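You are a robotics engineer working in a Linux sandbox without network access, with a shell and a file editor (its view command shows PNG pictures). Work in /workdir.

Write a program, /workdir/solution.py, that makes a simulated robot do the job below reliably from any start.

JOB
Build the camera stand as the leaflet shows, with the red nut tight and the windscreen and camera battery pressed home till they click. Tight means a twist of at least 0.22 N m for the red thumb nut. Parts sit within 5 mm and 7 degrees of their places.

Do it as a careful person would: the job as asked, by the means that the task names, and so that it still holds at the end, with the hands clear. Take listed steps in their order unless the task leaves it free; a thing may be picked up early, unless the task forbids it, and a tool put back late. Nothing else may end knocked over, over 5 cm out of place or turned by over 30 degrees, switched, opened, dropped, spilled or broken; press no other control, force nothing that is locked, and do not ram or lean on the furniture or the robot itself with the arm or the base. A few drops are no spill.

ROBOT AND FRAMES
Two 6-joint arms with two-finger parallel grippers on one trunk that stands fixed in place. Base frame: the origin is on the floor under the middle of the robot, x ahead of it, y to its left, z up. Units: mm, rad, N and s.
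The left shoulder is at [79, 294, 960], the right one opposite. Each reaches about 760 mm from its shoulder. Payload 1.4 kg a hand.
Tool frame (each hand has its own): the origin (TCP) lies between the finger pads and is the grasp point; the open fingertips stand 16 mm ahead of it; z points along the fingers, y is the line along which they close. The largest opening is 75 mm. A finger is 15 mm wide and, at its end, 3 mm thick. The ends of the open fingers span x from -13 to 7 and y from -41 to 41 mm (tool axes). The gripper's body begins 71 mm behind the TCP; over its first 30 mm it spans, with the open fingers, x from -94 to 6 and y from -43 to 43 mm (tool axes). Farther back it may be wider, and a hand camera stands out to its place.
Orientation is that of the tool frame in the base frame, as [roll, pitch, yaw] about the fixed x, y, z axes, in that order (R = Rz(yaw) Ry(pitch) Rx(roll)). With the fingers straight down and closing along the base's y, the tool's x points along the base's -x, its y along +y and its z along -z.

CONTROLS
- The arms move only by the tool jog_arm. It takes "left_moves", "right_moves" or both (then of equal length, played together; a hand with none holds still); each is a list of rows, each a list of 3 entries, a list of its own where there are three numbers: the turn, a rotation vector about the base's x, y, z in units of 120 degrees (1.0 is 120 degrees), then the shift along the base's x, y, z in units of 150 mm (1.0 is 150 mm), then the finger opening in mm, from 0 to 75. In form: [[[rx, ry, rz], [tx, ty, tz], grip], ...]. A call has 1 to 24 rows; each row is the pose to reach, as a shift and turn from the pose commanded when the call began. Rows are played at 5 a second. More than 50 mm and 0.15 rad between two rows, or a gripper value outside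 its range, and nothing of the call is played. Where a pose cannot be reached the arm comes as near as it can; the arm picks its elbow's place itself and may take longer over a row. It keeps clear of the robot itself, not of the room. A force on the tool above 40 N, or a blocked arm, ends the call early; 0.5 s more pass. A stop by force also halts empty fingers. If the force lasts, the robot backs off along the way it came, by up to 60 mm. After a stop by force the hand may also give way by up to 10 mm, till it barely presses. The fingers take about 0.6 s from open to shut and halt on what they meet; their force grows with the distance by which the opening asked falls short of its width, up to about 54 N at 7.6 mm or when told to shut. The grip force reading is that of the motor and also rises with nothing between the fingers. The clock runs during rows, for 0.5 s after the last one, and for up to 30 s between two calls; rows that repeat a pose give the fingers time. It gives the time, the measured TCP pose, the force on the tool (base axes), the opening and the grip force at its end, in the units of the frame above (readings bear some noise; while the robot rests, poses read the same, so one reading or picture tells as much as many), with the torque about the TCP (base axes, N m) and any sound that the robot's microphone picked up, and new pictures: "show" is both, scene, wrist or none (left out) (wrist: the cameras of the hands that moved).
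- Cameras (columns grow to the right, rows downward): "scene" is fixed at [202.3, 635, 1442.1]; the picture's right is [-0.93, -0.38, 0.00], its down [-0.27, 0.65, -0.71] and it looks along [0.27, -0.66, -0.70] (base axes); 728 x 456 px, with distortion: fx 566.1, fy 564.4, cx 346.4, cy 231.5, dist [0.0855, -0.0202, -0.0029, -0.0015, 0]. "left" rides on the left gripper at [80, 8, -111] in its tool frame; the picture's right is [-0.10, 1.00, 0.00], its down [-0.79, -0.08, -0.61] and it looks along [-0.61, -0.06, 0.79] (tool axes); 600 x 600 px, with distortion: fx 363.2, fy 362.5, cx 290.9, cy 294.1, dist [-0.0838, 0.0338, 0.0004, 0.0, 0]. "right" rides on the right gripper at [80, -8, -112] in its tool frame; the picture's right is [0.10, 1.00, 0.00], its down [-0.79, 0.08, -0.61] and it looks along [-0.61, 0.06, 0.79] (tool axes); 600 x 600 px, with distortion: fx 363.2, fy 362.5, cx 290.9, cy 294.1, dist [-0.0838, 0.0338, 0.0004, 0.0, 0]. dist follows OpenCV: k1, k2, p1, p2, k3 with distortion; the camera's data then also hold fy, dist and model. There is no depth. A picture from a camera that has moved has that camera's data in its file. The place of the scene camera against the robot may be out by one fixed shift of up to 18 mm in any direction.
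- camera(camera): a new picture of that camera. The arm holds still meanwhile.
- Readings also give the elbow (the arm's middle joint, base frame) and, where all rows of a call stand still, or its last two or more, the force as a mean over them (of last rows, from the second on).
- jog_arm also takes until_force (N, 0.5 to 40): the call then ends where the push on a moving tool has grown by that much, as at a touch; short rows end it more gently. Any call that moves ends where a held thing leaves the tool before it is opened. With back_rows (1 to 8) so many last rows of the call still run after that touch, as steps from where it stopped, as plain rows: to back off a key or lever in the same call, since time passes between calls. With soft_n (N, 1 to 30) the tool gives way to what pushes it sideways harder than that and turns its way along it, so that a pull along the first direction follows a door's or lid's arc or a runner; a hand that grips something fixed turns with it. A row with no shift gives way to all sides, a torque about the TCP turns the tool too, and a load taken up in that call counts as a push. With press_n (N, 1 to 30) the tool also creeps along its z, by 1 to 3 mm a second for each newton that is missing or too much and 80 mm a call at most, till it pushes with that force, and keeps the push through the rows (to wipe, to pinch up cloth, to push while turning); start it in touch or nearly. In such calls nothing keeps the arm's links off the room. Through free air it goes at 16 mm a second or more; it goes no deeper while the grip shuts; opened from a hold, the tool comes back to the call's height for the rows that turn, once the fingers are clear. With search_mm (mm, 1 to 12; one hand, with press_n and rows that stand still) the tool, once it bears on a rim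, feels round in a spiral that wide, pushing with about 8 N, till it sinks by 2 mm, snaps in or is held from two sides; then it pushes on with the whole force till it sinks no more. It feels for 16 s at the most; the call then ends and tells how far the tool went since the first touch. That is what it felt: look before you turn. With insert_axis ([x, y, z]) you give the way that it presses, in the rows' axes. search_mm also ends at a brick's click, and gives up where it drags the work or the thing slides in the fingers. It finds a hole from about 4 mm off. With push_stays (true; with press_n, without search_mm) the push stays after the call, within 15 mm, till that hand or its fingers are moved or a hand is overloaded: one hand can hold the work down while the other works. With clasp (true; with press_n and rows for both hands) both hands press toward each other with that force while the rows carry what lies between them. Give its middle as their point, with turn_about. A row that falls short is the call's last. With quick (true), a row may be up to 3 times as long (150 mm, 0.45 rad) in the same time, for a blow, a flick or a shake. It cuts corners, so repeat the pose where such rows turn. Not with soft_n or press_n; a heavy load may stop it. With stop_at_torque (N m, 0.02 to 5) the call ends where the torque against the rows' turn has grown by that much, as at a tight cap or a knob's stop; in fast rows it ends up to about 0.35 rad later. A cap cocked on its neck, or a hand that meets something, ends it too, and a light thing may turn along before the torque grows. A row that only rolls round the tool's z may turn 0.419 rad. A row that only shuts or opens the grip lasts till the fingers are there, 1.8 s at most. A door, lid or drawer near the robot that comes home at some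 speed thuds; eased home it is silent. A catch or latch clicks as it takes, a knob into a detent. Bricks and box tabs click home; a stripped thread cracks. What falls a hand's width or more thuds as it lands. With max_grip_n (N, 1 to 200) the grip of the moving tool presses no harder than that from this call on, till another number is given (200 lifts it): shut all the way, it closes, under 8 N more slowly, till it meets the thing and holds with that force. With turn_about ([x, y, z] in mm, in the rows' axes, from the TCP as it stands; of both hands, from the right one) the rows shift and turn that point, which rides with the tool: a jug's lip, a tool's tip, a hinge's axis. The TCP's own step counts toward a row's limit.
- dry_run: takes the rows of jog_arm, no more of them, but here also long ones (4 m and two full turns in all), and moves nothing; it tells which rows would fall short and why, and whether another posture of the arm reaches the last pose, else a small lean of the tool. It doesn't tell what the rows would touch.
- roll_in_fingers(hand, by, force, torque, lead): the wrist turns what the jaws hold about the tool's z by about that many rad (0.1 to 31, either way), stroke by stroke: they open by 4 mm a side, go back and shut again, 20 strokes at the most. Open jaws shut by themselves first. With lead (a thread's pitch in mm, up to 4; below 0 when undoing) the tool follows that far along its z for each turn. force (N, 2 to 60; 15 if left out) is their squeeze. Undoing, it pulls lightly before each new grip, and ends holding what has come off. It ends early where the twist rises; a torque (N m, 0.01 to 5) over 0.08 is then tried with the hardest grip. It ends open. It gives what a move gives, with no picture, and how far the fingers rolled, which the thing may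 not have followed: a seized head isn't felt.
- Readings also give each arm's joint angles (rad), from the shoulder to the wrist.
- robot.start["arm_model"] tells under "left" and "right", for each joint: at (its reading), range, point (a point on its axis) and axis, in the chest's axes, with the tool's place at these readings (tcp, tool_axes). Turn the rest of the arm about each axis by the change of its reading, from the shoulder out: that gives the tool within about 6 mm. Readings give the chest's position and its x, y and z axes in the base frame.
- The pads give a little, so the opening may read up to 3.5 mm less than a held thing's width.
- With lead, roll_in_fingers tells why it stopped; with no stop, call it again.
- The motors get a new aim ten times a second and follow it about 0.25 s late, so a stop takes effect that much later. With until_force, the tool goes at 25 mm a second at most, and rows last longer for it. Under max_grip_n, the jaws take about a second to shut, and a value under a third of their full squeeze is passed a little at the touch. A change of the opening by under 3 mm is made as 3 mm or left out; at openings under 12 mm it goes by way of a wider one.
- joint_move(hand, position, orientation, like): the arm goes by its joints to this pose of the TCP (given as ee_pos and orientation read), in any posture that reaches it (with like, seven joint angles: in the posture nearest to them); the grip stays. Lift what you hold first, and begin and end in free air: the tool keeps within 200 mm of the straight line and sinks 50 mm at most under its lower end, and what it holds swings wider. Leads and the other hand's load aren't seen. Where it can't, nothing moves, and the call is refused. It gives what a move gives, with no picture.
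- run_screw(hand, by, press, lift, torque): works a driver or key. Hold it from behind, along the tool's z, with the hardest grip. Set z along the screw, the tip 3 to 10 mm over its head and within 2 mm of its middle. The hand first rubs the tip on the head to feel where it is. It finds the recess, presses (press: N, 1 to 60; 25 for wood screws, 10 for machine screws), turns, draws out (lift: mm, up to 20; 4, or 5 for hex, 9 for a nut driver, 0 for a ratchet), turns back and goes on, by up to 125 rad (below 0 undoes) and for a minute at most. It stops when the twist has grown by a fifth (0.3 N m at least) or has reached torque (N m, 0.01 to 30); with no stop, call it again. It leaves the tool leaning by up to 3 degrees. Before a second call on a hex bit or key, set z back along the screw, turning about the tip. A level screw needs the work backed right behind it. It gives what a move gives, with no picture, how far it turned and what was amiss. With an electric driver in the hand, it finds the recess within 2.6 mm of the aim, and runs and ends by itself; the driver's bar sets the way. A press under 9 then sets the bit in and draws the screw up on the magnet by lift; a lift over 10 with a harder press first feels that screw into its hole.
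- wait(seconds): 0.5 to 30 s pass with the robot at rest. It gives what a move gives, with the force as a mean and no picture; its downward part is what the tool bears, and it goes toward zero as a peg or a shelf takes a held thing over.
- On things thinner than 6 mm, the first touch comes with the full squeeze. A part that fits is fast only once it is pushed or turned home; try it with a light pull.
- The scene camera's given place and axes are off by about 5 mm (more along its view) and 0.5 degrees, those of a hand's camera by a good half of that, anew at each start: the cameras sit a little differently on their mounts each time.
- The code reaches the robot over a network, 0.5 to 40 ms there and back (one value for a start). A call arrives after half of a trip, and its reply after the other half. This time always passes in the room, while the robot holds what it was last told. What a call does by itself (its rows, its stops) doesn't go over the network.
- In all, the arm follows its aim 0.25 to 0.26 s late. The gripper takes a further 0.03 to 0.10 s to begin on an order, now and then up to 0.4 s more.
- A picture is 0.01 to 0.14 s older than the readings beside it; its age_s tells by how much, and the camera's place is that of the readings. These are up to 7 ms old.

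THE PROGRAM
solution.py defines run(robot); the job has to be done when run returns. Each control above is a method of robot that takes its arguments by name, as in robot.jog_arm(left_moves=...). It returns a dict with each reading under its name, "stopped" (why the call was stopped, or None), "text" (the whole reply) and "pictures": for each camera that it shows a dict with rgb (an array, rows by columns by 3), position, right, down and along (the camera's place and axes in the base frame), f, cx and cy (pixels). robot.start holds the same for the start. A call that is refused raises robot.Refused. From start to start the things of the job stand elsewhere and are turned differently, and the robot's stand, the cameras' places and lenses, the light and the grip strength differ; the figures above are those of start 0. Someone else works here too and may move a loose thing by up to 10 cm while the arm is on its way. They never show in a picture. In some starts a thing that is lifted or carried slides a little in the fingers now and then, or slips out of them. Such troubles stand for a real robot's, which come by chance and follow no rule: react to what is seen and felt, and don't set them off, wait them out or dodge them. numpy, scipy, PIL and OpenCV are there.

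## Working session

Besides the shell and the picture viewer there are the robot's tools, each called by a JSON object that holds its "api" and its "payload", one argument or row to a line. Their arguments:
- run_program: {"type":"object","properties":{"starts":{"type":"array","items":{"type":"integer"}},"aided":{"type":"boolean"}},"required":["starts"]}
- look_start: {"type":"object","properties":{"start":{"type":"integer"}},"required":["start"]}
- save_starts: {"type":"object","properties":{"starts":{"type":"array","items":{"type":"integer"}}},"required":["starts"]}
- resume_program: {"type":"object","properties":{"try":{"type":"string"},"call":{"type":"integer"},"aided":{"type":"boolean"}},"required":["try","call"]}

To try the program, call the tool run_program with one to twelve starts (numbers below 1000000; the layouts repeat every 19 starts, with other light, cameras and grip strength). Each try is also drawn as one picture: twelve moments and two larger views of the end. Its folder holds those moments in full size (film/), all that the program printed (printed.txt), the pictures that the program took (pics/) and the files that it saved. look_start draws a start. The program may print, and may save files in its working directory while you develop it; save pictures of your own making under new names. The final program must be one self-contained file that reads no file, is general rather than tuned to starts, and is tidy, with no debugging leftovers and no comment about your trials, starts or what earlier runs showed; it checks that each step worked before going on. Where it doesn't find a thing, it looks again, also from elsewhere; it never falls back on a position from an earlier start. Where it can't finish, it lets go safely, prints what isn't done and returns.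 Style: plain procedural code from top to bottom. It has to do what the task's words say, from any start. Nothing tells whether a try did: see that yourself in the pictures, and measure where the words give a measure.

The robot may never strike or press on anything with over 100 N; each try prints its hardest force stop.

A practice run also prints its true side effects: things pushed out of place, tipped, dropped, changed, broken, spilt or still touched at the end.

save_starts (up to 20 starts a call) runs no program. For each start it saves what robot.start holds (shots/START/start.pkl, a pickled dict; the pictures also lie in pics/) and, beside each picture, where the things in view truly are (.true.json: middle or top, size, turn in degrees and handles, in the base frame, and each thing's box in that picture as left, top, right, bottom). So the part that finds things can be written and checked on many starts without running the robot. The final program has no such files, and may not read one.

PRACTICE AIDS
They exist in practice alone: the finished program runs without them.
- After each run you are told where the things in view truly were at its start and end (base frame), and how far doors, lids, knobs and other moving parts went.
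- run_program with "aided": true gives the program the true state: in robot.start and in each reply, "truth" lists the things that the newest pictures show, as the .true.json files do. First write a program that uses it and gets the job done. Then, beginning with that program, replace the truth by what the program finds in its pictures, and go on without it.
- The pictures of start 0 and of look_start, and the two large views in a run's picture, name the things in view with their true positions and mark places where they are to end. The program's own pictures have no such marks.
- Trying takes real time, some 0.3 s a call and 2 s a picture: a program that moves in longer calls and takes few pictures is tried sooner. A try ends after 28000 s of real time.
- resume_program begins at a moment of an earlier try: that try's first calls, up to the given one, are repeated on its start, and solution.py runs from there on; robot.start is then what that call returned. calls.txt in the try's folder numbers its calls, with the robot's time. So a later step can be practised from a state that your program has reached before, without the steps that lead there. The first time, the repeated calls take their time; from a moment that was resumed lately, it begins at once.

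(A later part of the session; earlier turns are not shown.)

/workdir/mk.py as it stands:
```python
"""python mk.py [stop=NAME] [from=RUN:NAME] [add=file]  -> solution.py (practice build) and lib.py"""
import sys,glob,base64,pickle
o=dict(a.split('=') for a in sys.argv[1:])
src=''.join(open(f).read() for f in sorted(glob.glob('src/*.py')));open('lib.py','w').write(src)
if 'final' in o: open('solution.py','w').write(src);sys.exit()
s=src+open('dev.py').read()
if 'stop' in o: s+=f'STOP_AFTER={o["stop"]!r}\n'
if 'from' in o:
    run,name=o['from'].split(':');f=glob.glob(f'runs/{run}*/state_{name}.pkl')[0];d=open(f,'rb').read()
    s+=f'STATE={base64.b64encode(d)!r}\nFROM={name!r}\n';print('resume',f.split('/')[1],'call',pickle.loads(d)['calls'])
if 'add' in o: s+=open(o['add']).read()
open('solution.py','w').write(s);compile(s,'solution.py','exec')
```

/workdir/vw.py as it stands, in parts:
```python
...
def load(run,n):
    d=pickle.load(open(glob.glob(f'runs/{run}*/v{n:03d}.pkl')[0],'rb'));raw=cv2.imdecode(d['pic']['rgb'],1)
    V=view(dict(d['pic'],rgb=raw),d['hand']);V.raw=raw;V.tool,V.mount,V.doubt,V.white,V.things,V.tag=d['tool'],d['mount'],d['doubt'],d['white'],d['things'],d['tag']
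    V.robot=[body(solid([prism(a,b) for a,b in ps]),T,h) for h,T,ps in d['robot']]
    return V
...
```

```bash
cd /workdir && python - <<'E'
import pickle,numpy as np,glob
np.set_printoptions(precision=1,suppress=True,linewidth=200)
def plays(run):
    f=open(f'runs/{run}/plays.pkl','rb');o=[]
    while True:
        try:o.append(pickle.load(f))
        except EOFError: return o
for run,a,b in (('066_start294',22,28),('066_start313',32,38)):
    for p in plays(run):
        if a<=p['call']<=b: print(run,p['call'],p['read'][:3,3],p['aim'][:3,3],p['force'],p['width'])
E
grep -h -A3 "take lamp .* w62" runs/05[0-6]_*/log.txt runs/06[16]_*/log.txt 2>/dev/null | grep -E "take lamp|TROUBLE" | cut -c1-150 | sed 's/^\[[0-9 s]*\]//' | awk '{print}' | grep -B1 TROUBLE; grep -h "take lamp .* w62" runs/05[0-6]_*/log.txt runs/06[16]_*/log.txt | wc -l; sed -n 88,106p src/b_models.py; ls runs/066_start294/film | head -3; ls runs/066_start294/pics | head -20 | tr '\n' ' '
```

```text
066_start294 23 [599.7 255.6 780.6] [600.5 255.8 779.5] [-7.   1.4  1.6] 75.0
066_start294 24 [603.7 260.6 760.7] [603.9 259.7 760.9] [-5.5  1.1  1.1] 75.0
066_start294 25 [603.  259.9 759.9] [603.4 258.7 762.3] [ 8.2 -2.6 -2.3] 75.0
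066_start294 26 [603.6 258.3 760.9] [603.4 258.7 762.3] [ 0.5 -0.2 -0.4] 65.4
066_start294 27 [603.6 258.4 760.7] [603.6 258.3 760.9] [-4.8  1.2  1.4] 65.4
066_start294 28 [603.5 258.5 760.7] [603.6 258.3 760.9] [-2.8  0.9  0.6] 75.0
066_start313 33 [601.5 258.3 782.1] [601.  256.9 780.8] [-0.5 -0.3  1.4] 75.1
066_start313 34 [602.7 260.  764. ] [603.1 259.2 761.5] [-6.4  1.1  1.3] 75.1
066_start313 35 [603.5 260.7 762.1] [604.  259.7 760.3] [-4.8 -0.2  1.8] 75.1
066_start313 36 [603.7 260.8 761.9] [604.  259.7 760.3] [ 0.8 -1.5  1.8] 68.4
066_start313 37 [603.7 260.9 762.5] [603.7 260.8 761.9] [11.1 -4.5 -0.4] 68.4
066_start313 38 [603.1 261.5 761.1] [603.7 260.8 761.9] [ 3.2 -1.6  0.4] 74.8
 take lamp right w62.0 slant[0. 0. 0.]0 p[ 148.3 -115.2   18.2] tilt45 az-10 grasp [ 5.4  0.  78.6] [-0.7  0.   0.7]
 TROUBLE mount:2519 mount:2363 bring_home:2278 pick_up:1956 glide:876 play:2441 play:842 Trouble('the lamp slipped out of the right hand')
--
 take lamp left w62.0 slant[-5. -0. 19.]-0 p[149.5 115.   19.6] tilt16 az78 grasp [ 7.4  0.  82. ] [-1.   0.   0.3]
 TROUBLE mount:2539 mount:2383 bring_home:2297 pick_up:1971 take:1883 Trouble('the left hand did not get hold of the lamp')
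--
 take lamp left w62.0 slant[-5. -0. 19.]-0 p[150.1 115.3  19.6] tilt15 az77 grasp [ 7.4  0.  82. ] [-1.   0.   0.3]
 TROUBLE mount:2539 mount:2383 bring_home:2297 pick_up:1971 take:1883 Trouble('the left hand did not get hold of the lamp')
--
 take lamp left w62.0 slant[-5. -0. 19.]-0 p[149.9 115.6  19.6] tilt15 az78 grasp [ 7.4  0.  82. ] [-1.   0.   0.3]
 TROUBLE mount:2564 mount:2408 bring_home:2322 pick_up:1991 take:1903 Trouble('the left hand did not get hold of the lamp')
--
 take lamp left w62.0 slant[-5. -0. 19.]-0 p[149.4 114.9  19.7] tilt16 az77 grasp [ 7.4  0.  82. ] [-1.   0.   0.3]
 TROUBLE mount:2567 mount:2411 bring_home:2325 pick_up:1993 take:1903 Trouble('the left hand did not get hold of the lamp')
--
 take lamp left w62.0 slant[-5. -0. 19.]-0 p[150.1 115.3  19.7] tilt15 az76 grasp [ 7.4  0.  82. ] [-1.   0.   0.3]
 TROUBLE mount:2567 mount:2411 bring_home:2325 pick_up:1993 take:1903 Trouble('the left hand did not get hold of the lamp')
70

def ground(points, grow=0.0):
    """Height of the plate, the board or the table under the points."""
    return np.where(within(PLATE, points, grow), PLATE_TOP, np.where(within(BOARD, points, grow), 0, TABLE_TOP))


# ---------------------------------------------------------------- the parts, each as it stands in the stand

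def lamp_pieces():
    head = [box(-4.7, 11, -30.8, 30.8, 64.5, 103.7), box(-12, -4.7, -30.8, 30.8, 64.5, 67)]
    for s in (1, -1):
        head += [box(-12, -4.7, s * 27.7, s * 30.8, 67, 104), box(-12, -8.8, s * 24, s * 27.7, 67, 104)]
    return [painted(p, "dark") for p in head] + [
        painted(block(4, 4, 0, 64.5), "silver"), painted(mark(upright(-4.7, 26.5, 68.7, 101), -X), "light")]


LIGHTS = np.array([(-4.7, y, z) for y in range(-20, 21) for z in range(72, 99)])


00_0s.png
01_33s.png
02_88s.png
000_left.json 000_left.png 000_right.json 000_right.png 000_scene.json 000_scene.png 004_left.json 004_left.png 007_left.json 007_left.png 009_left.json 009_left.png 015_right.json 015_right.png 018_right.json 018_right.png 020_right.json 020_right.png 023_right.json 023_right.png 
```

```bash
cd /workdir && rm -rf tmp/src_067 && cp -r src tmp/src_067 && python mk.py final=1 && python lint.py; cp solution.py tmp/final_067.py; grep -nE "pickle|open\(|truth|practice|DEV|import " solution.py; wc -l solution.py
```

```text
unused global run
attrs never read set()
no docstring []
6:from copy import copy
7:from functools import cache
8:from itertools import product
9:from types import SimpleNamespace
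11:import cv2
12:import numpy as np
13:from scipy.linalg import block_diag
14:from scipy.spatial.transform import Rotation
2449 solution.py
```

{"api": "run_program", "payload": {
  "starts": [314,315,316,317,318,319,320,321,322,323,324,325]
}}

```text
start 314: the program ran to its end; ended at 1017 s after 408 calls; force stops 0; side effects: none; picture: runs/067_start314/film.png
truly, at the start (base frame, mm): silver post middle [603.0, 175.0, 839.0], turned -90.0 degrees; blue camera arm middle [545.0, 308.0, 755.0], turned 39.0 degrees; black camera middle [355.0, 22.0, 774.0], turned -31.0 degrees; small lamp middle [629.0, -94.0, 757.0], turned -28.0 degrees; white diffuser middle [528.0, -255.0, 770.0], turned -90.0 degrees; silver microphone middle [618.0, -270.0, 789.0], turned -90.0 degrees; red thumb nut middle [455.0, 154.0, 756.0], turned -32.0 degrees; yellow camera battery middle [557.0, -272.0, 751.0], turned -179.0 degrees; orange windscreen middle [343.0, -166.0, 759.0], turned 153.0 degrees
truly, at the end (base frame, mm): silver post middle [559.0, 0.0, 847.0], turned -90.0 degrees; blue camera arm middle [513.0, 0.0, 923.0], turned -90.0 degrees; black camera middle [477.0, 0.0, 933.0], turned -90.0 degrees; small lamp middle [559.0, 76.0, 805.0], turned -90.0 degrees; white diffuser middle [553.0, 76.0, 845.0], turned -90.0 degrees; silver microphone middle [560.0, -76.0, 797.0], turned -89.0 degrees; red thumb nut middle [557.0, 0.0, 939.0], turned -41.0 degrees; yellow camera battery middle [477.0, 0.0, 960.0], turned 89.0 degrees; orange windscreen middle [560.0, -76.0, 836.0], turned 166.0 degrees
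mount: the nut is not where it was
The camera stand is built.

start 315: the program ran to its end; ended at 1063 s after 425 calls; force stops 0; side effects: none; picture: runs/067_start315/film.png
truly, at the start (base frame, mm): silver post middle [553.0, 225.0, 839.0], turned -90.0 degrees; blue camera arm middle [560.0, 320.0, 755.0], turned 32.0 degrees; black camera middle [358.0, -115.0, 776.0], turned -90.0 degrees; small lamp middle [596.0, -117.0, 757.0], turned 179.0 degrees; white diffuser middle [478.0, -205.0, 770.0], turned -90.0 degrees; silver microphone middle [568.0, -220.0, 789.0], turned -90.0 degrees; red thumb nut middle [497.0, 200.0, 756.0], turned 76.0 degrees; yellow camera battery middle [429.0, -294.0, 746.0], turned -158.0 degrees; orange windscreen middle [276.0, 48.0, 757.0], turned -135.0 degrees; stand plate middle [448.0, 50.0, 767.0], turned -90.0 degrees; grey kit board middle [458.0, 50.0, 755.0], turned -90.0 degrees
truly, at the end (base frame, mm): silver post middle [509.0, 50.0, 847.0], turned -90.0 degrees; blue camera arm middle [463.0, 50.0, 923.0], turned -91.0 degrees; black camera middle [427.0, 50.0, 933.0], turned -91.0 degrees; small lamp middle [509.0, 126.0, 805.0], turned -90.0 degrees; white diffuser middle [502.0, 126.0, 845.0], turned -90.0 degrees; silver microphone middle [510.0, -26.0, 797.0], turned -48.0 degrees; red thumb nut middle [507.0, 50.0, 939.0], turned 51.0 degrees; yellow camera battery middle [427.0, 50.0, 959.0], turned -91.0 degrees; orange windscreen middle [510.0, -26.0, 836.0], turned 46.0 degrees
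The camera stand is built.

start 316: the program ran to its end; ended at 1077 s after 429 calls; force stops 0; side effects: none; picture: runs/067_start316/film.png
truly, at the start (base frame, mm): silver post middle [503.0, 225.0, 839.0], turned -90.0 degrees; blue camera arm middle [398.0, 335.0, 755.0], turned 9.0 degrees; black camera middle [246.0, -10.0, 774.0], turned -141.0 degrees; small lamp middle [508.0, -55.0, 776.0], turned -30.0 degrees; white diffuser middle [428.0, -205.0, 770.0], turned -90.0 degrees; silver microphone middle [518.0, -220.0, 789.0], turned -90.0 degrees; red thumb nut middle [279.0, 202.0, 756.0], turned 75.0 degrees; yellow camera battery middle [263.0, -133.0, 751.0], turned -70.0 degrees; orange windscreen middle [226.0, -71.0, 757.0], turned -137.0 degrees; stand plate middle [398.0, 50.0, 767.0], turned -90.0 degrees; grey kit board middle [408.0, 50.0, 755.0], turned -90.0 degrees; stand leaflet middle [698.0, 11.0, 873.0], turned -88.0 degrees
truly, at the end (base frame, mm): silver post middle [459.0, 51.0, 847.0], turned -90.0 degrees; blue camera arm middle [413.0, 51.0, 923.0], turned -90.0 degrees; black camera middle [377.0, 52.0, 933.0], turned -90.0 degrees; small lamp middle [459.0, 126.0, 805.0], turned -92.0 degrees; white diffuser middle [453.0, 126.0, 845.0], turned -92.0 degrees; silver microphone middle [460.0, -26.0, 797.0], turned -89.0 degrees; red thumb nut middle [457.0, 51.0, 939.0], turned 51.0 degrees; yellow camera battery middle [377.0, 52.0, 959.0], turned -90.0 degrees; orange windscreen middle [460.0, -26.0, 836.0], turned 145.0 degrees
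The camera stand is built.

start 317: the program ran to its end; ended at 946 s after 412 calls; force stops 0; side effects: none; picture: runs/067_start317/film.png
truly, at the start (base frame, mm): silver post middle [603.0, 125.0, 839.0], turned -90.0 degrees; blue camera arm middle [464.0, 147.0, 755.0], turned -103.0 degrees; black camera middle [354.0, -7.0, 774.0], turned -121.0 degrees; small lamp middle [567.0, -206.0, 756.0], turned -175.0 degrees; white diffuser middle [528.0, -305.0, 770.0], turned -90.0 degrees; silver microphone middle [618.0, -320.0, 789.0], turned -90.0 degrees; red thumb nut middle [330.0, -142.0, 754.0], turned 84.0 degrees; yellow camera battery middle [448.0, -375.0, 748.0], turned 73.0 degrees; orange windscreen middle [468.0, -191.0, 759.0], turned -13.0 degrees; stand plate middle [498.0, -50.0, 767.0], turned -90.0 degrees; grey kit board middle [508.0, -50.0, 755.0], turned -90.0 degrees
truly, at the end (base frame, mm): silver post middle [559.0, -50.0, 847.0], turned -90.0 degrees; blue camera arm middle [513.0, -49.0, 923.0], turned -91.0 degrees; black camera middle [477.0, -48.0, 933.0], turned -91.0 degrees; small lamp middle [559.0, 26.0, 805.0], turned -90.0 degrees; white diffuser middle [553.0, 26.0, 845.0], turned -89.0 degrees; silver microphone middle [560.0, -126.0, 797.0], turned -89.0 degrees; red thumb nut middle [557.0, -49.0, 939.0], turned -46.0 degrees; yellow camera battery middle [477.0, -48.0, 960.0], turned 90.0 degrees; orange windscreen middle [560.0, -126.0, 836.0], turned -180.0 degrees
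mount: the camera is not where it was
The camera stand is built.

start 318: the program ran to its end; ended at 990 s after 424 calls; force stops 0; side effects: none; picture: runs/067_start318/film.png
truly, at the start (base frame, mm): silver post middle [603.0, 275.0, 839.0], turned -90.0 degrees; blue camera arm middle [523.0, 285.0, 755.0], turned -179.0 degrees; black camera middle [364.0, 96.0, 774.0], turned -60.0 degrees; small lamp middle [564.0, -78.0, 757.0], turned -155.0 degrees; white diffuser middle [528.0, -155.0, 770.0], turned -90.0 degrees; silver microphone middle [618.0, -170.0, 789.0], turned -90.0 degrees; red thumb nut middle [345.0, 242.0, 756.0], turned 16.0 degrees; yellow camera battery middle [419.0, -192.0, 751.0], turned 81.0 degrees; orange windscreen middle [368.0, 170.0, 759.0], turned 129.0 degrees; stand plate middle [498.0, 100.0, 767.0], turned -90.0 degrees; grey kit board middle [508.0, 100.0, 755.0], turned -90.0 degrees
truly, at the end (base frame, mm): silver post middle [559.0, 100.0, 847.0], turned -90.0 degrees; blue camera arm middle [513.0, 100.0, 923.0], turned -90.0 degrees; black camera middle [477.0, 100.0, 933.0], turned -91.0 degrees; small lamp middle [559.0, 176.0, 805.0], turned -90.0 degrees; white diffuser middle [552.0, 176.0, 845.0], turned -90.0 degrees; silver microphone middle [560.0, 24.0, 797.0], turned -45.0 degrees; red thumb nut middle [557.0, 100.0, 939.0], turned 11.0 degrees; yellow camera battery middle [477.0, 100.0, 959.0], turned 89.0 degrees; orange windscreen middle [560.0, 24.0, 836.0], turned 44.0 degrees
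mount: the lamp is not where it was
The camera stand is built.

start 319: the program ran to its end; ended at 969 s after 397 calls; force stops 0; side effects: none; picture: runs/067_start319/film.png
truly, at the start (base frame, mm): silver post middle [553.0, 225.0, 839.0], turned -90.0 degrees; blue camera arm middle [547.0, 338.0, 755.0], turned -91.0 degrees; black camera middle [358.0, -115.0, 776.0], turned -90.0 degrees; small lamp middle [589.0, -63.0, 757.0], turned -123.0 degrees; white diffuser middle [478.0, -205.0, 770.0], turned -90.0 degrees; silver microphone middle [568.0, -220.0, 789.0], turned -90.0 degrees; red thumb nut middle [453.0, 203.0, 756.0], turned 37.0 degrees; yellow camera battery middle [358.0, -306.0, 746.0], turned -145.0 degrees; orange windscreen middle [303.0, -38.0, 759.0], turned -49.0 degrees; stand plate middle [448.0, 50.0, 767.0], turned -90.0 degrees; grey kit board middle [458.0, 50.0, 755.0], turned -90.0 degrees
truly, at the end (base frame, mm): silver post middle [509.0, 50.0, 847.0], turned -90.0 degrees; blue camera arm middle [463.0, 51.0, 923.0], turned -91.0 degrees; black camera middle [427.0, 51.0, 933.0], turned -91.0 degrees; small lamp middle [510.0, 126.0, 805.0], turned -91.0 degrees; silver microphone middle [510.0, -26.0, 797.0], turned -47.0 degrees; red thumb nut middle [508.0, 50.0, 939.0], turned 35.0 degrees; yellow camera battery middle [427.0, 51.0, 959.0], turned -91.0 degrees; orange windscreen middle [510.0, -26.0, 836.0], turned 46.0 degrees
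mount: the camera slipped out of the right hand
The camera stand is built.

start 320: the program ran to its end; ended at 966 s after 411 calls; force stops 0; side effects: none; picture: runs/067_start320/film.png
truly, at the start (base frame, mm): silver post middle [553.0, 175.0, 839.0], turned -90.0 degrees; blue camera arm middle [547.0, 283.0, 755.0], turned 97.0 degrees; black camera middle [292.0, 21.0, 774.0], turned -178.0 degrees; small lamp middle [581.0, -177.0, 757.0], turned -176.0 degrees; white diffuser middle [478.0, -255.0, 770.0], turned -90.0 degrees; silver microphone middle [568.0, -270.0, 789.0], turned -90.0 degrees; red thumb nut middle [417.0, 138.0, 756.0], turned -88.0 degrees; yellow camera battery middle [426.0, -234.0, 751.0], turned -35.0 degrees; orange windscreen middle [401.0, -142.0, 759.0], turned -19.0 degrees; stand plate middle [448.0, 0.0, 767.0], turned -90.0 degrees; grey kit board middle [458.0, 0.0, 755.0], turned -90.0 degrees
truly, at the end (base frame, mm): silver post middle [509.0, 0.0, 847.0], turned -90.0 degrees; blue camera arm middle [463.0, 0.0, 923.0], turned -90.0 degrees; black camera middle [427.0, 0.0, 933.0], turned -90.0 degrees; small lamp middle [509.0, 76.0, 805.0], turned -90.0 degrees; white diffuser middle [503.0, 76.0, 845.0], turned -89.0 degrees; silver microphone middle [510.0, -76.0, 797.0], turned -72.0 degrees; red thumb nut middle [507.0, 0.0, 939.0], turned -104.0 degrees; yellow camera battery middle [427.0, 0.0, 960.0], turned -90.0 degrees; orange windscreen middle [510.0, -76.0, 836.0], turned -178.0 degrees
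mount: the arm is not where it was
The camera stand is built.

start 321: the program ran to its end; ended at 1058 s after 424 calls; force stops 0; side effects: none; picture: runs/067_start321/film.png
truly, at the start (base frame, mm): silver post middle [553.0, 125.0, 839.0], turned -90.0 degrees; blue camera arm middle [497.0, 185.0, 755.0], turned 0.0 degrees; black camera middle [289.0, 42.0, 774.0], turned 11.0 degrees; small lamp middle [578.0, -230.0, 757.0], turned 177.0 degrees; white diffuser middle [478.0, -305.0, 770.0], turned -90.0 degrees; silver microphone middle [568.0, -320.0, 789.0], turned -90.0 degrees; red thumb nut middle [302.0, 101.0, 756.0], turned -36.0 degrees; yellow camera battery middle [565.0, -387.0, 746.0], turned 90.0 degrees; orange windscreen middle [459.0, -222.0, 759.0], turned 148.0 degrees; stand plate middle [448.0, -50.0, 767.0], turned -90.0 degrees; grey kit board middle [458.0, -50.0, 755.0], turned -90.0 degrees; stand leaflet middle [750.0, -108.0, 873.0], turned -92.0 degrees
truly, at the end (base frame, mm): silver post middle [509.0, -50.0, 847.0], turned -90.0 degrees; blue camera arm middle [462.0, -49.0, 923.0], turned -91.0 degrees; black camera middle [427.0, -48.0, 933.0], turned -91.0 degrees; small lamp middle [509.0, 26.0, 805.0], turned -90.0 degrees; white diffuser middle [503.0, 26.0, 845.0], turned -90.0 degrees; silver microphone middle [510.0, -126.0, 797.0], turned -90.0 degrees; red thumb nut middle [507.0, -49.0, 939.0], turned 0.0 degrees; yellow camera battery middle [427.0, -48.0, 959.0], turned 88.0 degrees; orange windscreen middle [510.0, -126.0, 836.0], turned 42.0 degrees
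The camera stand is built.

start 322: the program ran to its end; ended at 1048 s after 417 calls; force stops 0; side effects: none; picture: runs/067_start322/film.png
truly, at the start (base frame, mm): silver post middle [603.0, 175.0, 839.0], turned -90.0 degrees; blue camera arm middle [504.0, 239.0, 755.0], turned 155.0 degrees; black camera middle [372.0, -71.0, 774.0], turned -18.0 degrees; small lamp middle [638.0, 65.0, 757.0], turned -23.0 degrees; white diffuser middle [528.0, -255.0, 770.0], turned -90.0 degrees; silver microphone middle [618.0, -270.0, 789.0], turned -90.0 degrees; red thumb nut middle [542.0, 138.0, 756.0], turned -102.0 degrees; yellow camera battery middle [478.0, -209.0, 751.0], turned 34.0 degrees; orange windscreen middle [361.0, -173.0, 759.0], turned 150.0 degrees; stand plate middle [498.0, 0.0, 767.0], turned -90.0 degrees; grey kit board middle [508.0, 0.0, 755.0], turned -90.0 degrees
truly, at the end (base frame, mm): silver post middle [559.0, 0.0, 847.0], turned -90.0 degrees; blue camera arm middle [512.0, 0.0, 923.0], turned -91.0 degrees; black camera middle [477.0, 1.0, 933.0], turned -91.0 degrees; small lamp middle [559.0, 76.0, 805.0], turned -90.0 degrees; white diffuser middle [553.0, 76.0, 845.0], turned -91.0 degrees; silver microphone middle [559.0, -76.0, 797.0], turned -73.0 degrees; red thumb nut middle [557.0, 0.0, 939.0], turned -101.0 degrees; yellow camera battery middle [476.0, 1.0, 959.0], turned -91.0 degrees; orange windscreen middle [559.0, -76.0, 836.0], turned 48.0 degrees
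The camera stand is built.

start 323: the program ran to its end; ended at 1030 s after 418 calls; force stops 0; side effects: none; picture: runs/067_start323/film.png
truly, at the start (base frame, mm): silver post middle [603.0, 175.0, 839.0], turned -90.0 degrees; blue camera arm middle [506.0, 303.0, 755.0], turned -9.0 degrees; black camera middle [357.0, 54.0, 774.0], turned 93.0 degrees; small lamp middle [638.0, -52.0, 757.0], turned 3.0 degrees; white diffuser middle [528.0, -255.0, 770.0], turned -90.0 degrees; silver microphone middle [618.0, -270.0, 789.0], turned -90.0 degrees; red thumb nut middle [419.0, 189.0, 756.0], turned -26.0 degrees; yellow camera battery middle [570.0, -352.0, 746.0], turned -163.0 degrees; orange windscreen middle [337.0, -110.0, 760.0], turned -77.0 degrees; stand plate middle [498.0, 0.0, 767.0], turned -90.0 degrees; grey kit board middle [508.0, 0.0, 755.0], turned -90.0 degrees
truly, at the end (base frame, mm): silver post middle [559.0, 0.0, 847.0], turned -90.0 degrees; blue camera arm middle [513.0, 1.0, 923.0], turned -91.0 degrees; black camera middle [477.0, 2.0, 933.0], turned -91.0 degrees; small lamp middle [560.0, 76.0, 805.0], turned -90.0 degrees; white diffuser middle [553.0, 76.0, 845.0], turned -89.0 degrees; silver microphone middle [560.0, -76.0, 797.0], turned -90.0 degrees; red thumb nut middle [557.0, 0.0, 939.0], turned -9.0 degrees; yellow camera battery middle [477.0, 1.0, 959.0], turned 89.0 degrees; orange windscreen middle [560.0, -76.0, 836.0], turned -174.0 degrees
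The camera stand is built.

start 324: the program ran to its end; ended at 939 s after 389 calls; force stops 0; side effects: none; picture: runs/067_start324/film.png
truly, at the start (base frame, mm): silver post middle [553.0, 175.0, 839.0], turned -90.0 degrees; blue camera arm middle [508.0, 363.0, 753.0], turned -172.0 degrees; black camera middle [395.0, -182.0, 775.0], turned -6.0 degrees; small lamp middle [587.0, -120.0, 757.0], turned 35.0 degrees; white diffuser middle [478.0, -255.0, 770.0], turned -90.0 degrees; silver microphone middle [568.0, -270.0, 789.0], turned -90.0 degrees; red thumb nut middle [304.0, 15.0, 756.0], turned 109.0 degrees; yellow camera battery middle [455.0, -325.0, 748.0], turned -77.0 degrees; orange windscreen middle [314.0, -86.0, 759.0], turned -120.0 degrees; stand plate middle [448.0, 0.0, 767.0], turned -90.0 degrees; grey kit board middle [458.0, 0.0, 755.0], turned -90.0 degrees; stand leaflet middle [738.0, 0.0, 873.0], turned -90.0 degrees
truly, at the end (base frame, mm): silver post middle [509.0, 0.0, 847.0], turned -90.0 degrees; blue camera arm middle [463.0, 0.0, 923.0], turned -91.0 degrees; black camera middle [427.0, 1.0, 933.0], turned -91.0 degrees; small lamp middle [509.0, 76.0, 805.0], turned -90.0 degrees; white diffuser middle [503.0, 76.0, 845.0], turned -89.0 degrees; silver microphone middle [510.0, -76.0, 797.0], turned -90.0 degrees; red thumb nut middle [507.0, 0.0, 939.0], turned 122.0 degrees; yellow camera battery middle [427.0, 1.0, 959.0], turned -91.0 degrees; orange windscreen middle [510.0, -76.0, 836.0], turned 88.0 degrees
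The camera stand is built.

start 325: the program ran to its end; ended at 915 s after 379 calls; force stops 0; side effects: none; picture: runs/067_start325/film.png
truly, at the start (base frame, mm): silver post middle [603.0, 275.0, 839.0], turned -90.0 degrees; blue camera arm middle [578.0, 376.0, 755.0], turned -173.0 degrees; black camera middle [363.0, -56.0, 774.0], turned -101.0 degrees; small lamp middle [635.0, -12.0, 757.0], turned -26.0 degrees; white diffuser middle [528.0, -155.0, 770.0], turned -90.0 degrees; silver microphone middle [618.0, -170.0, 789.0], turned -90.0 degrees; red thumb nut middle [357.0, 239.0, 756.0], turned -43.0 degrees; yellow camera battery middle [498.0, -289.0, 746.0], turned 54.0 degrees; orange windscreen middle [364.0, 110.0, 759.0], turned 1.0 degrees; stand plate middle [498.0, 100.0, 767.0], turned -90.0 degrees; grey kit board middle [508.0, 100.0, 755.0], turned -90.0 degrees
truly, at the end (base frame, mm): silver post middle [559.0, 100.0, 847.0], turned -90.0 degrees; blue camera arm middle [513.0, 100.0, 923.0], turned -91.0 degrees; black camera middle [477.0, 100.0, 933.0], turned -91.0 degrees; small lamp middle [559.0, 176.0, 805.0], turned -91.0 degrees; white diffuser middle [553.0, 176.0, 845.0], turned -91.0 degrees; silver microphone middle [560.0, 24.0, 797.0], turned -57.0 degrees; red thumb nut middle [557.0, 100.0, 939.0], turned -26.0 degrees; yellow camera battery middle [477.0, 100.0, 960.0], turned 89.0 degrees; orange windscreen middle [560.0, 24.0, 836.0], turned 45.0 degrees
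The camera stand is built.
```

```bash
cd /workdir && cp solution.py tmp/keep_final.py && cat last.py | head -30; python last.py 067 319; cmp solution.py tmp/final_067.py && echo same; sed -n 1,3p runs/067_start319/calls.txt | cut -c1-250; grep -ciE "snap|click" runs/067_start*/calls.txt
```

```text
"""python last.py RUN START... : the latest hand pictures that best show the lamp's face and the nut"""
from vw import *
import json
from lay import KITS
run=sys.argv[1];ims=[]
for s in map(int,sys.argv[2:]):
    kx,ky=KITS[s%19][:2];fs=sorted(glob.glob(f'runs/{run}_start{s}/pics/*_[lr]*t.png'))
    for target,half,facing in (((kx+56,ky+76,845),55,True),((kx+45,ky,935),60,False)):
        best=[]
        for n,f in enumerate(fs[-14:]):
            j=json.load(open(f[:-3]+'json'));d=np.array(target)-j['position'];c=np.array([j['right'],j['down'],j['along']])@d
            u=np.array([j['cx'],j['cy']])+j['f']*c[:2]/c[2]
            if c[2]>0 and np.abs(u-300).max()<270 and u[1]<(330 if abs(u[0]-300)<230 else 420): best.append((n*0.03+(unit(d)[0] if facing else 0),f,u,c[2],j))
        for _,f,u,z,j in sorted(best,key=lambda b:-b[0])[:2 if facing else 1]:
            sc=260/(2*half*363/z);up=np.array([j['right'][2],j['down'][2]])
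            A=cv2.getRotationMatrix2D((float(u[0]),float(u[1])),np.degrees(np.arctan2(up[0],-up[1])),sc);A[:,2]+=130-u
            im=cv2.warpAffine((255*(cv2.imread(f)/255.)**.7).astype(np.uint8),A,(260,260),flags=cv2.INTER_CUBIC)
            cv2.putText(im,f'{s} {f.split("/")[-1][:-4]}/{fs[-1].split("/")[-1][:3]}',(3,14),0,0.45,(0,255,255),1);ims.append(im)
sheet(ims,6)
same
1 9.7 s jog_arm
2 12.7 s jog_arm
3 12.7 s camera
runs/067_start314/calls.txt:0
runs/067_start315/calls.txt:0
runs/067_start316/calls.txt:0
runs/067_start317/calls.txt:0
runs/067_start318/calls.txt:0
runs/067_start319/calls.txt:0
runs/067_start320/calls.txt:0
runs/067_start321/calls.txt:0
runs/067_start322/calls.txt:0
runs/067_start323/calls.txt:0
runs/067_start324/calls.txt:0
runs/067_start325/calls.txt:0
```

View /workdir/tmp/m.png

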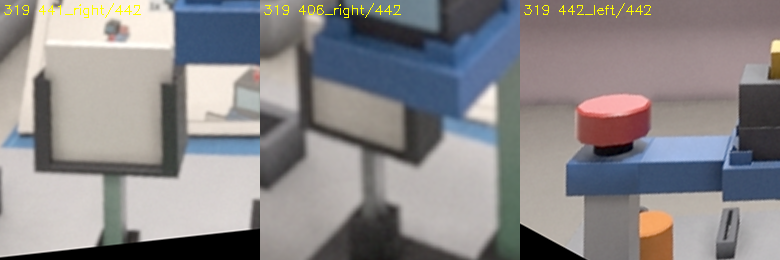

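View /workdir/runs/067_start319/film.png

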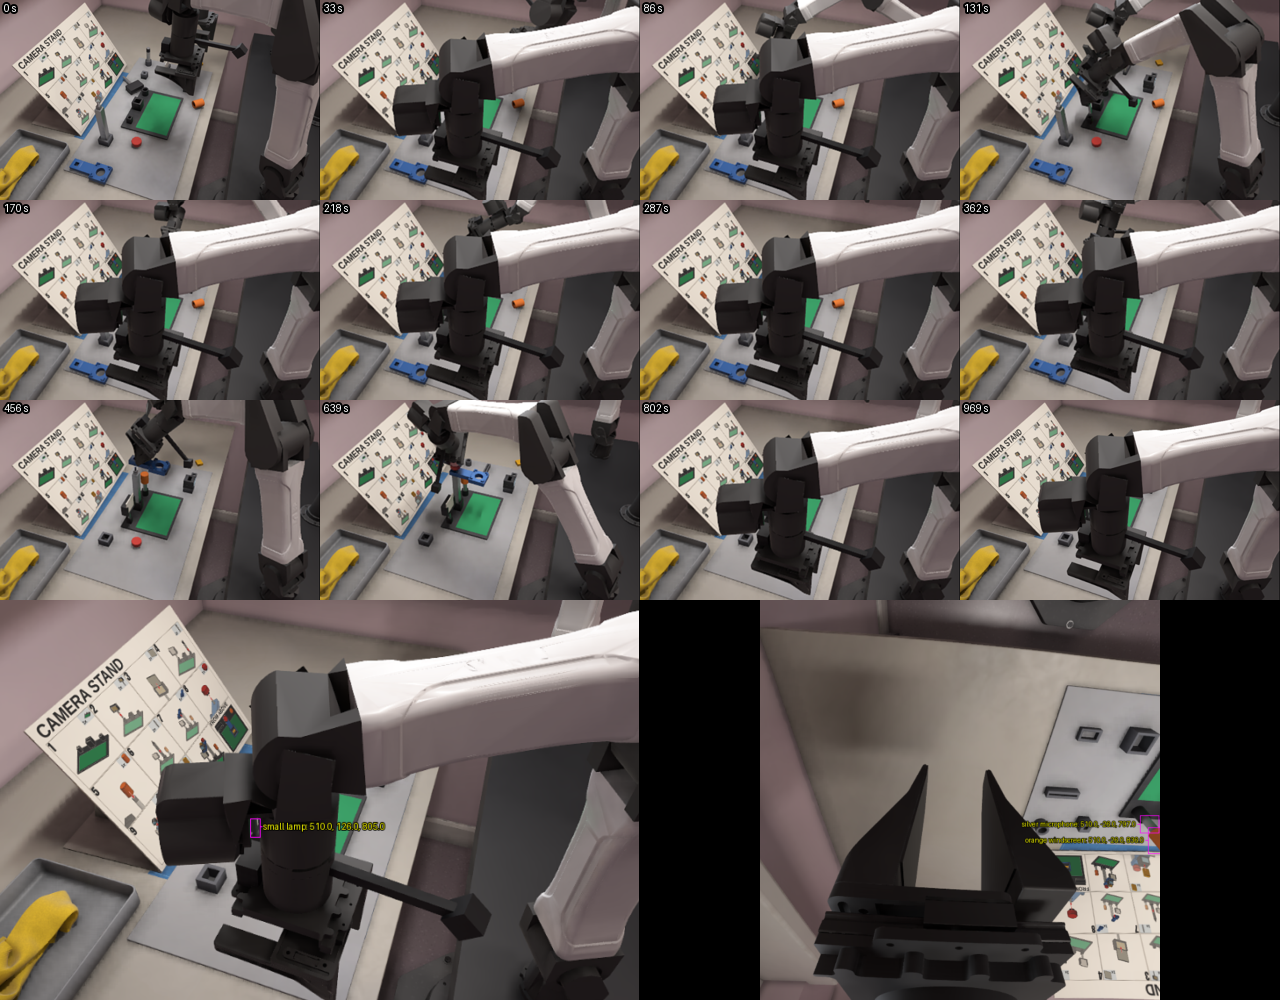

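{"api": "run_program", "payload": {
  "starts": [326,327,328,329,330,331,332]
}}

```text
start 326: the program ran to its end; ended at 1052 s after 444 calls; force stops 0; side effects: none; picture: runs/068_start326/film.png
truly, at the start (base frame, mm): silver post middle [553.0, 275.0, 839.0], turned -90.0 degrees; blue camera arm middle [398.0, 380.0, 755.0], turned 92.0 degrees; black camera middle [392.0, -80.0, 775.0], turned 61.0 degrees; small lamp middle [569.0, 120.0, 757.0], turned 150.0 degrees; white diffuser middle [478.0, -155.0, 770.0], turned -90.0 degrees; silver microphone middle [568.0, -170.0, 789.0], turned -90.0 degrees; red thumb nut middle [427.0, 247.0, 756.0], turned 136.0 degrees; yellow camera battery middle [562.0, -276.0, 746.0], turned 118.0 degrees; orange windscreen middle [293.0, 59.0, 759.0], turned -147.0 degrees; stand plate middle [448.0, 100.0, 767.0], turned -90.0 degrees; grey kit board middle [458.0, 100.0, 755.0], turned -90.0 degrees; stand leaflet middle [751.0, 96.0, 873.0], turned -91.0 degrees
truly, at the end (base frame, mm): silver post middle [509.0, 100.0, 847.0], turned -90.0 degrees; blue camera arm middle [463.0, 100.0, 923.0], turned -90.0 degrees; black camera middle [427.0, 101.0, 933.0], turned -91.0 degrees; small lamp middle [510.0, 176.0, 805.0], turned -88.0 degrees; white diffuser middle [503.0, 175.0, 845.0], turned -88.0 degrees; silver microphone middle [510.0, 24.0, 797.0], turned -89.0 degrees; red thumb nut middle [507.0, 100.0, 939.0], turned 110.0 degrees; yellow camera battery middle [427.0, 101.0, 959.0], turned -91.0 degrees; orange windscreen middle [510.0, 24.0, 836.0], turned 108.0 degrees; stand plate middle [448.0, 100.0, 767.0], turned -90.0 degrees; grey kit board middle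 [458.0, 100.0, 755.0], turned -90.0 degrees
mount: the arm slipped out of the left hand
The camera stand is built.

start 327: the program ran to its end; ended at 888 s after 371 calls; force stops 0; side effects: none; picture: runs/068_start327/film.png
truly, at the start (base frame, mm): silver post middle [553.0, 225.0, 839.0], turned -90.0 degrees; blue camera arm middle [476.0, 265.0, 755.0], turned -12.0 degrees; black camera middle [305.0, 123.0, 774.0], turned 52.0 degrees; small lamp middle [570.0, -60.0, 757.0], turned 79.0 degrees; white diffuser middle [478.0, -205.0, 770.0], turned -90.0 degrees; silver microphone middle [568.0, -220.0, 789.0], turned -90.0 degrees; red thumb nut middle [298.0, 224.0, 756.0], turned -122.0 degrees; yellow camera battery middle [376.0, -258.0, 751.0], turned 32.0 degrees; orange windscreen middle [326.0, -70.0, 759.0], turned -60.0 degrees; stand plate middle [448.0, 50.0, 767.0], turned -90.0 degrees; grey kit board middle [458.0, 50.0, 755.0], turned -90.0 degrees
truly, at the end (base frame, mm): silver post middle [509.0, 50.0, 847.0], turned -90.0 degrees; blue camera arm middle [463.0, 50.0, 923.0], turned -90.0 degrees; black camera middle [427.0, 50.0, 933.0], turned -90.0 degrees; silver microphone middle [510.0, -26.0, 797.0], turned -73.0 degrees; red thumb nut middle [507.0, 50.0, 939.0], turned -143.0 degrees; yellow camera battery middle [427.0, 50.0, 959.0], turned 89.0 degrees; orange windscreen middle [510.0, -26.0, 836.0], turned 45.0 degrees
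The camera stand is built.

start 328: the program ran to its end; ended at 880 s after 385 calls; force stops 0; side effects: none; picture: runs/068_start328/film.png
truly, at the start (base frame, mm): silver post middle [603.0, 125.0, 839.0], turned -90.0 degrees; blue camera arm middle [553.0, 254.0, 755.0], turned 141.0 degrees; black camera middle [441.0, -211.0, 775.0], turned -26.0 degrees; small lamp middle [603.0, -230.0, 797.0], turned -90.0 degrees; white diffuser middle [528.0, -305.0, 770.0], turned -90.0 degrees; silver microphone middle [618.0, -320.0, 789.0], turned -90.0 degrees; red thumb nut middle [373.0, -107.0, 756.0], turned -105.0 degrees; yellow camera battery middle [464.0, -341.0, 751.0], turned 153.0 degrees; orange windscreen middle [354.0, -227.0, 759.0], turned -57.0 degrees; stand plate middle [498.0, -50.0, 767.0], turned -90.0 degrees; grey kit board middle [508.0, -50.0, 755.0], turned -90.0 degrees
truly, at the end (base frame, mm): silver post middle [559.0, -50.0, 847.0], turned -90.0 degrees; blue camera arm middle [513.0, -50.0, 923.0], turned -90.0 degrees; black camera middle [477.0, -50.0, 933.0], turned -91.0 degrees; small lamp middle [559.0, 26.0, 805.0], turned -90.0 degrees; white diffuser middle [553.0, 26.0, 845.0], turned -90.0 degrees; silver microphone middle [560.0, -126.0, 797.0], turned -45.0 degrees; red thumb nut middle [557.0, -50.0, 939.0], turned 173.0 degrees; yellow camera battery middle [477.0, -50.0, 960.0], turned 90.0 degrees; orange windscreen middle [560.0, -126.0, 836.0], turned 180.0 degrees
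The camera stand is built.

start 329: the program ran to its end; ended at 1490 s after 465 calls; force stops 0; side effects: rig camera on the floor; picture: runs/068_start329/film.png
truly, at the start (base frame, mm): silver post middle [553.0, 275.0, 839.0], turned -90.0 degrees; blue camera arm middle [409.0, 429.0, 754.0], turned -172.0 degrees; black camera middle [291.0, 38.0, 774.0], turned -162.0 degrees; small lamp middle [594.0, 152.0, 757.0], turned -13.0 degrees; white diffuser middle [478.0, -155.0, 770.0], turned -90.0 degrees; silver microphone middle [568.0, -170.0, 789.0], turned -90.0 degrees; red thumb nut middle [300.0, 191.0, 756.0], turned -31.0 degrees; yellow camera battery middle [369.0, -220.0, 749.0], turned 46.0 degrees; orange windscreen middle [299.0, 104.0, 759.0], turned 86.0 degrees; stand plate middle [448.0, 100.0, 767.0], turned -90.0 degrees; grey kit board middle [458.0, 100.0, 755.0], turned -90.0 degrees
truly, at the end (base frame, mm): silver post middle [611.0, 94.0, 779.0], turned -91.0 degrees; black camera middle [313.0, 183.0, 20.0], turned 38.0 degrees; small lamp middle [489.0, 141.0, 805.0], turned -90.0 degrees; white diffuser middle [482.0, 140.0, 845.0], turned -90.0 degrees; silver microphone middle [491.0, -11.0, 797.0], turned -89.0 degrees; red thumb nut middle [280.0, 153.0, 756.0], turned -30.0 degrees; yellow camera battery middle [353.0, -260.0, 749.0], turned 48.0 degrees; orange windscreen middle [491.0, -11.0, 836.0], turned 45.0 degrees
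mount: the post does not sit in its place
mount: the post does not sit in its place
mount: the post is not to be found
mount: the post is not to be found
mount: the post is not to be found
mount: the post is not to be found
mount: the post is not to be found
build: giving up on the post
Not done: post, arm, nut, camera, battery

start 330: the program ran to its end; ended at 895 s after 368 calls; force stops 0; side effects: none; picture: runs/068_start330/film.png
truly, at the start (base frame, mm): silver post middle [553.0, 275.0, 839.0], turned -90.0 degrees; blue camera arm middle [421.0, 281.0, 755.0], turned -123.0 degrees; black camera middle [318.0, 63.0, 774.0], turned -115.0 degrees; small lamp middle [581.0, -29.0, 757.0], turned 49.0 degrees; white diffuser middle [478.0, -155.0, 770.0], turned -90.0 degrees; silver microphone middle [568.0, -170.0, 789.0], turned -90.0 degrees; red thumb nut middle [289.0, 131.0, 756.0], turned -81.0 degrees; yellow camera battery middle [420.0, -141.0, 751.0], turned 24.0 degrees; orange windscreen middle [323.0, -2.0, 759.0], turned 106.0 degrees; stand plate middle [448.0, 100.0, 767.0], turned -90.0 degrees; grey kit board middle [458.0, 100.0, 755.0], turned -90.0 degrees
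truly, at the end (base frame, mm): silver post middle [509.0, 100.0, 847.0], turned -90.0 degrees; blue camera arm middle [463.0, 100.0, 923.0], turned -91.0 degrees; black camera middle [427.0, 101.0, 933.0], turned -91.0 degrees; small lamp middle [509.0, 176.0, 805.0], turned -90.0 degrees; silver microphone middle [510.0, 24.0, 797.0], turned -90.0 degrees; red thumb nut middle [507.0, 100.0, 939.0], turned -74.0 degrees; yellow camera battery middle [427.0, 101.0, 959.0], turned 89.0 degrees; orange windscreen middle [510.0, 24.0, 836.0], turned 134.0 degrees; stand plate middle [448.0, 100.0, 767.0], turned -90.0 degrees
The camera stand is built.

start 331: the program ran to its end; ended at 1012 s after 412 calls; force stops 0; side effects: none; picture: runs/068_start331/film.png
truly, at the start (base frame, mm): silver post middle [603.0, 325.0, 839.0], turned -90.0 degrees; blue camera arm middle [598.0, 417.0, 755.0], turned 115.0 degrees; black camera middle [459.0, -27.0, 774.0], turned -115.0 degrees; small lamp middle [694.0, 71.0, 773.0], turned -180.0 degrees; white diffuser middle [528.0, -105.0, 770.0], turned -90.0 degrees; silver microphone middle [618.0, -120.0, 789.0], turned -90.0 degrees; red thumb nut middle [370.0, -3.0, 756.0], turned 158.0 degrees; yellow camera battery middle [379.0, -154.0, 751.0], turned 95.0 degrees; orange windscreen middle [350.0, 61.0, 759.0], turned -171.0 degrees; stand plate middle [498.0, 150.0, 767.0], turned -90.0 degrees; grey kit board middle [508.0, 150.0, 755.0], turned -90.0 degrees
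truly, at the end (base frame, mm): silver post middle [558.0, 150.0, 847.0], turned -90.0 degrees; blue camera arm middle [512.0, 150.0, 923.0], turned -90.0 degrees; black camera middle [477.0, 150.0, 933.0], turned -90.0 degrees; small lamp middle [559.0, 226.0, 805.0], turned -90.0 degrees; white diffuser middle [552.0, 226.0, 845.0], turned -91.0 degrees; silver microphone middle [560.0, 74.0, 797.0], turned -88.0 degrees; red thumb nut middle [557.0, 150.0, 939.0], turned 105.0 degrees; yellow camera battery middle [476.0, 150.0, 960.0], turned 91.0 degrees; orange windscreen middle [560.0, 74.0, 836.0], turned 116.0 degrees; stand plate middle [498.0, 150.0, 767.0], turned -90.0 degrees; grey kit board middle [508.0, 150.0, 755.0], turned -90.0 degrees
mount: the camera is not where it was
The camera stand is built.

start 332: the program ran to its end; ended at 1097 s after 441 calls; force stops 0; side effects: none; picture: runs/068_start332/film.png
truly, at the start (base frame, mm): silver post middle [553.0, 325.0, 839.0], turned -90.0 degrees; blue camera arm middle [458.0, 424.0, 755.0], turned -87.0 degrees; black camera middle [308.0, -7.0, 774.0], turned -172.0 degrees; small lamp middle [591.0, 236.0, 757.0], turned 168.0 degrees; white diffuser middle [478.0, -105.0, 770.0], turned -90.0 degrees; silver microphone middle [568.0, -120.0, 789.0], turned -90.0 degrees; red thumb nut middle [278.0, 290.0, 751.0], turned -15.0 degrees; yellow camera battery middle [616.0, -120.0, 751.0], turned -18.0 degrees; orange windscreen middle [410.0, 292.0, 759.0], turned 68.0 degrees; stand plate middle [448.0, 150.0, 767.0], turned -90.0 degrees; grey kit board middle [458.0, 150.0, 755.0], turned -90.0 degrees
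truly, at the end (base frame, mm): silver post middle [509.0, 150.0, 847.0], turned -90.0 degrees; blue camera arm middle [463.0, 149.0, 923.0], turned -91.0 degrees; black camera middle [428.0, 149.0, 933.0], turned -91.0 degrees; small lamp middle [509.0, 226.0, 805.0], turned -91.0 degrees; white diffuser middle [503.0, 227.0, 845.0], turned -90.0 degrees; silver microphone middle [510.0, 74.0, 797.0], turned -86.0 degrees; red thumb nut middle [507.0, 149.0, 939.0], turned -33.0 degrees; yellow camera battery middle [427.0, 149.0, 960.0], turned -90.0 degrees; orange windscreen middle [510.0, 74.0, 836.0], turned 164.0 degrees; stand plate middle [448.0, 150.0, 767.0], turned -90.0 degrees; grey kit board middle [458.0, 150.0, 755.0], turned -90.0 degrees
mount: the left hand did not get hold of the lamp
The camera stand is built.
```

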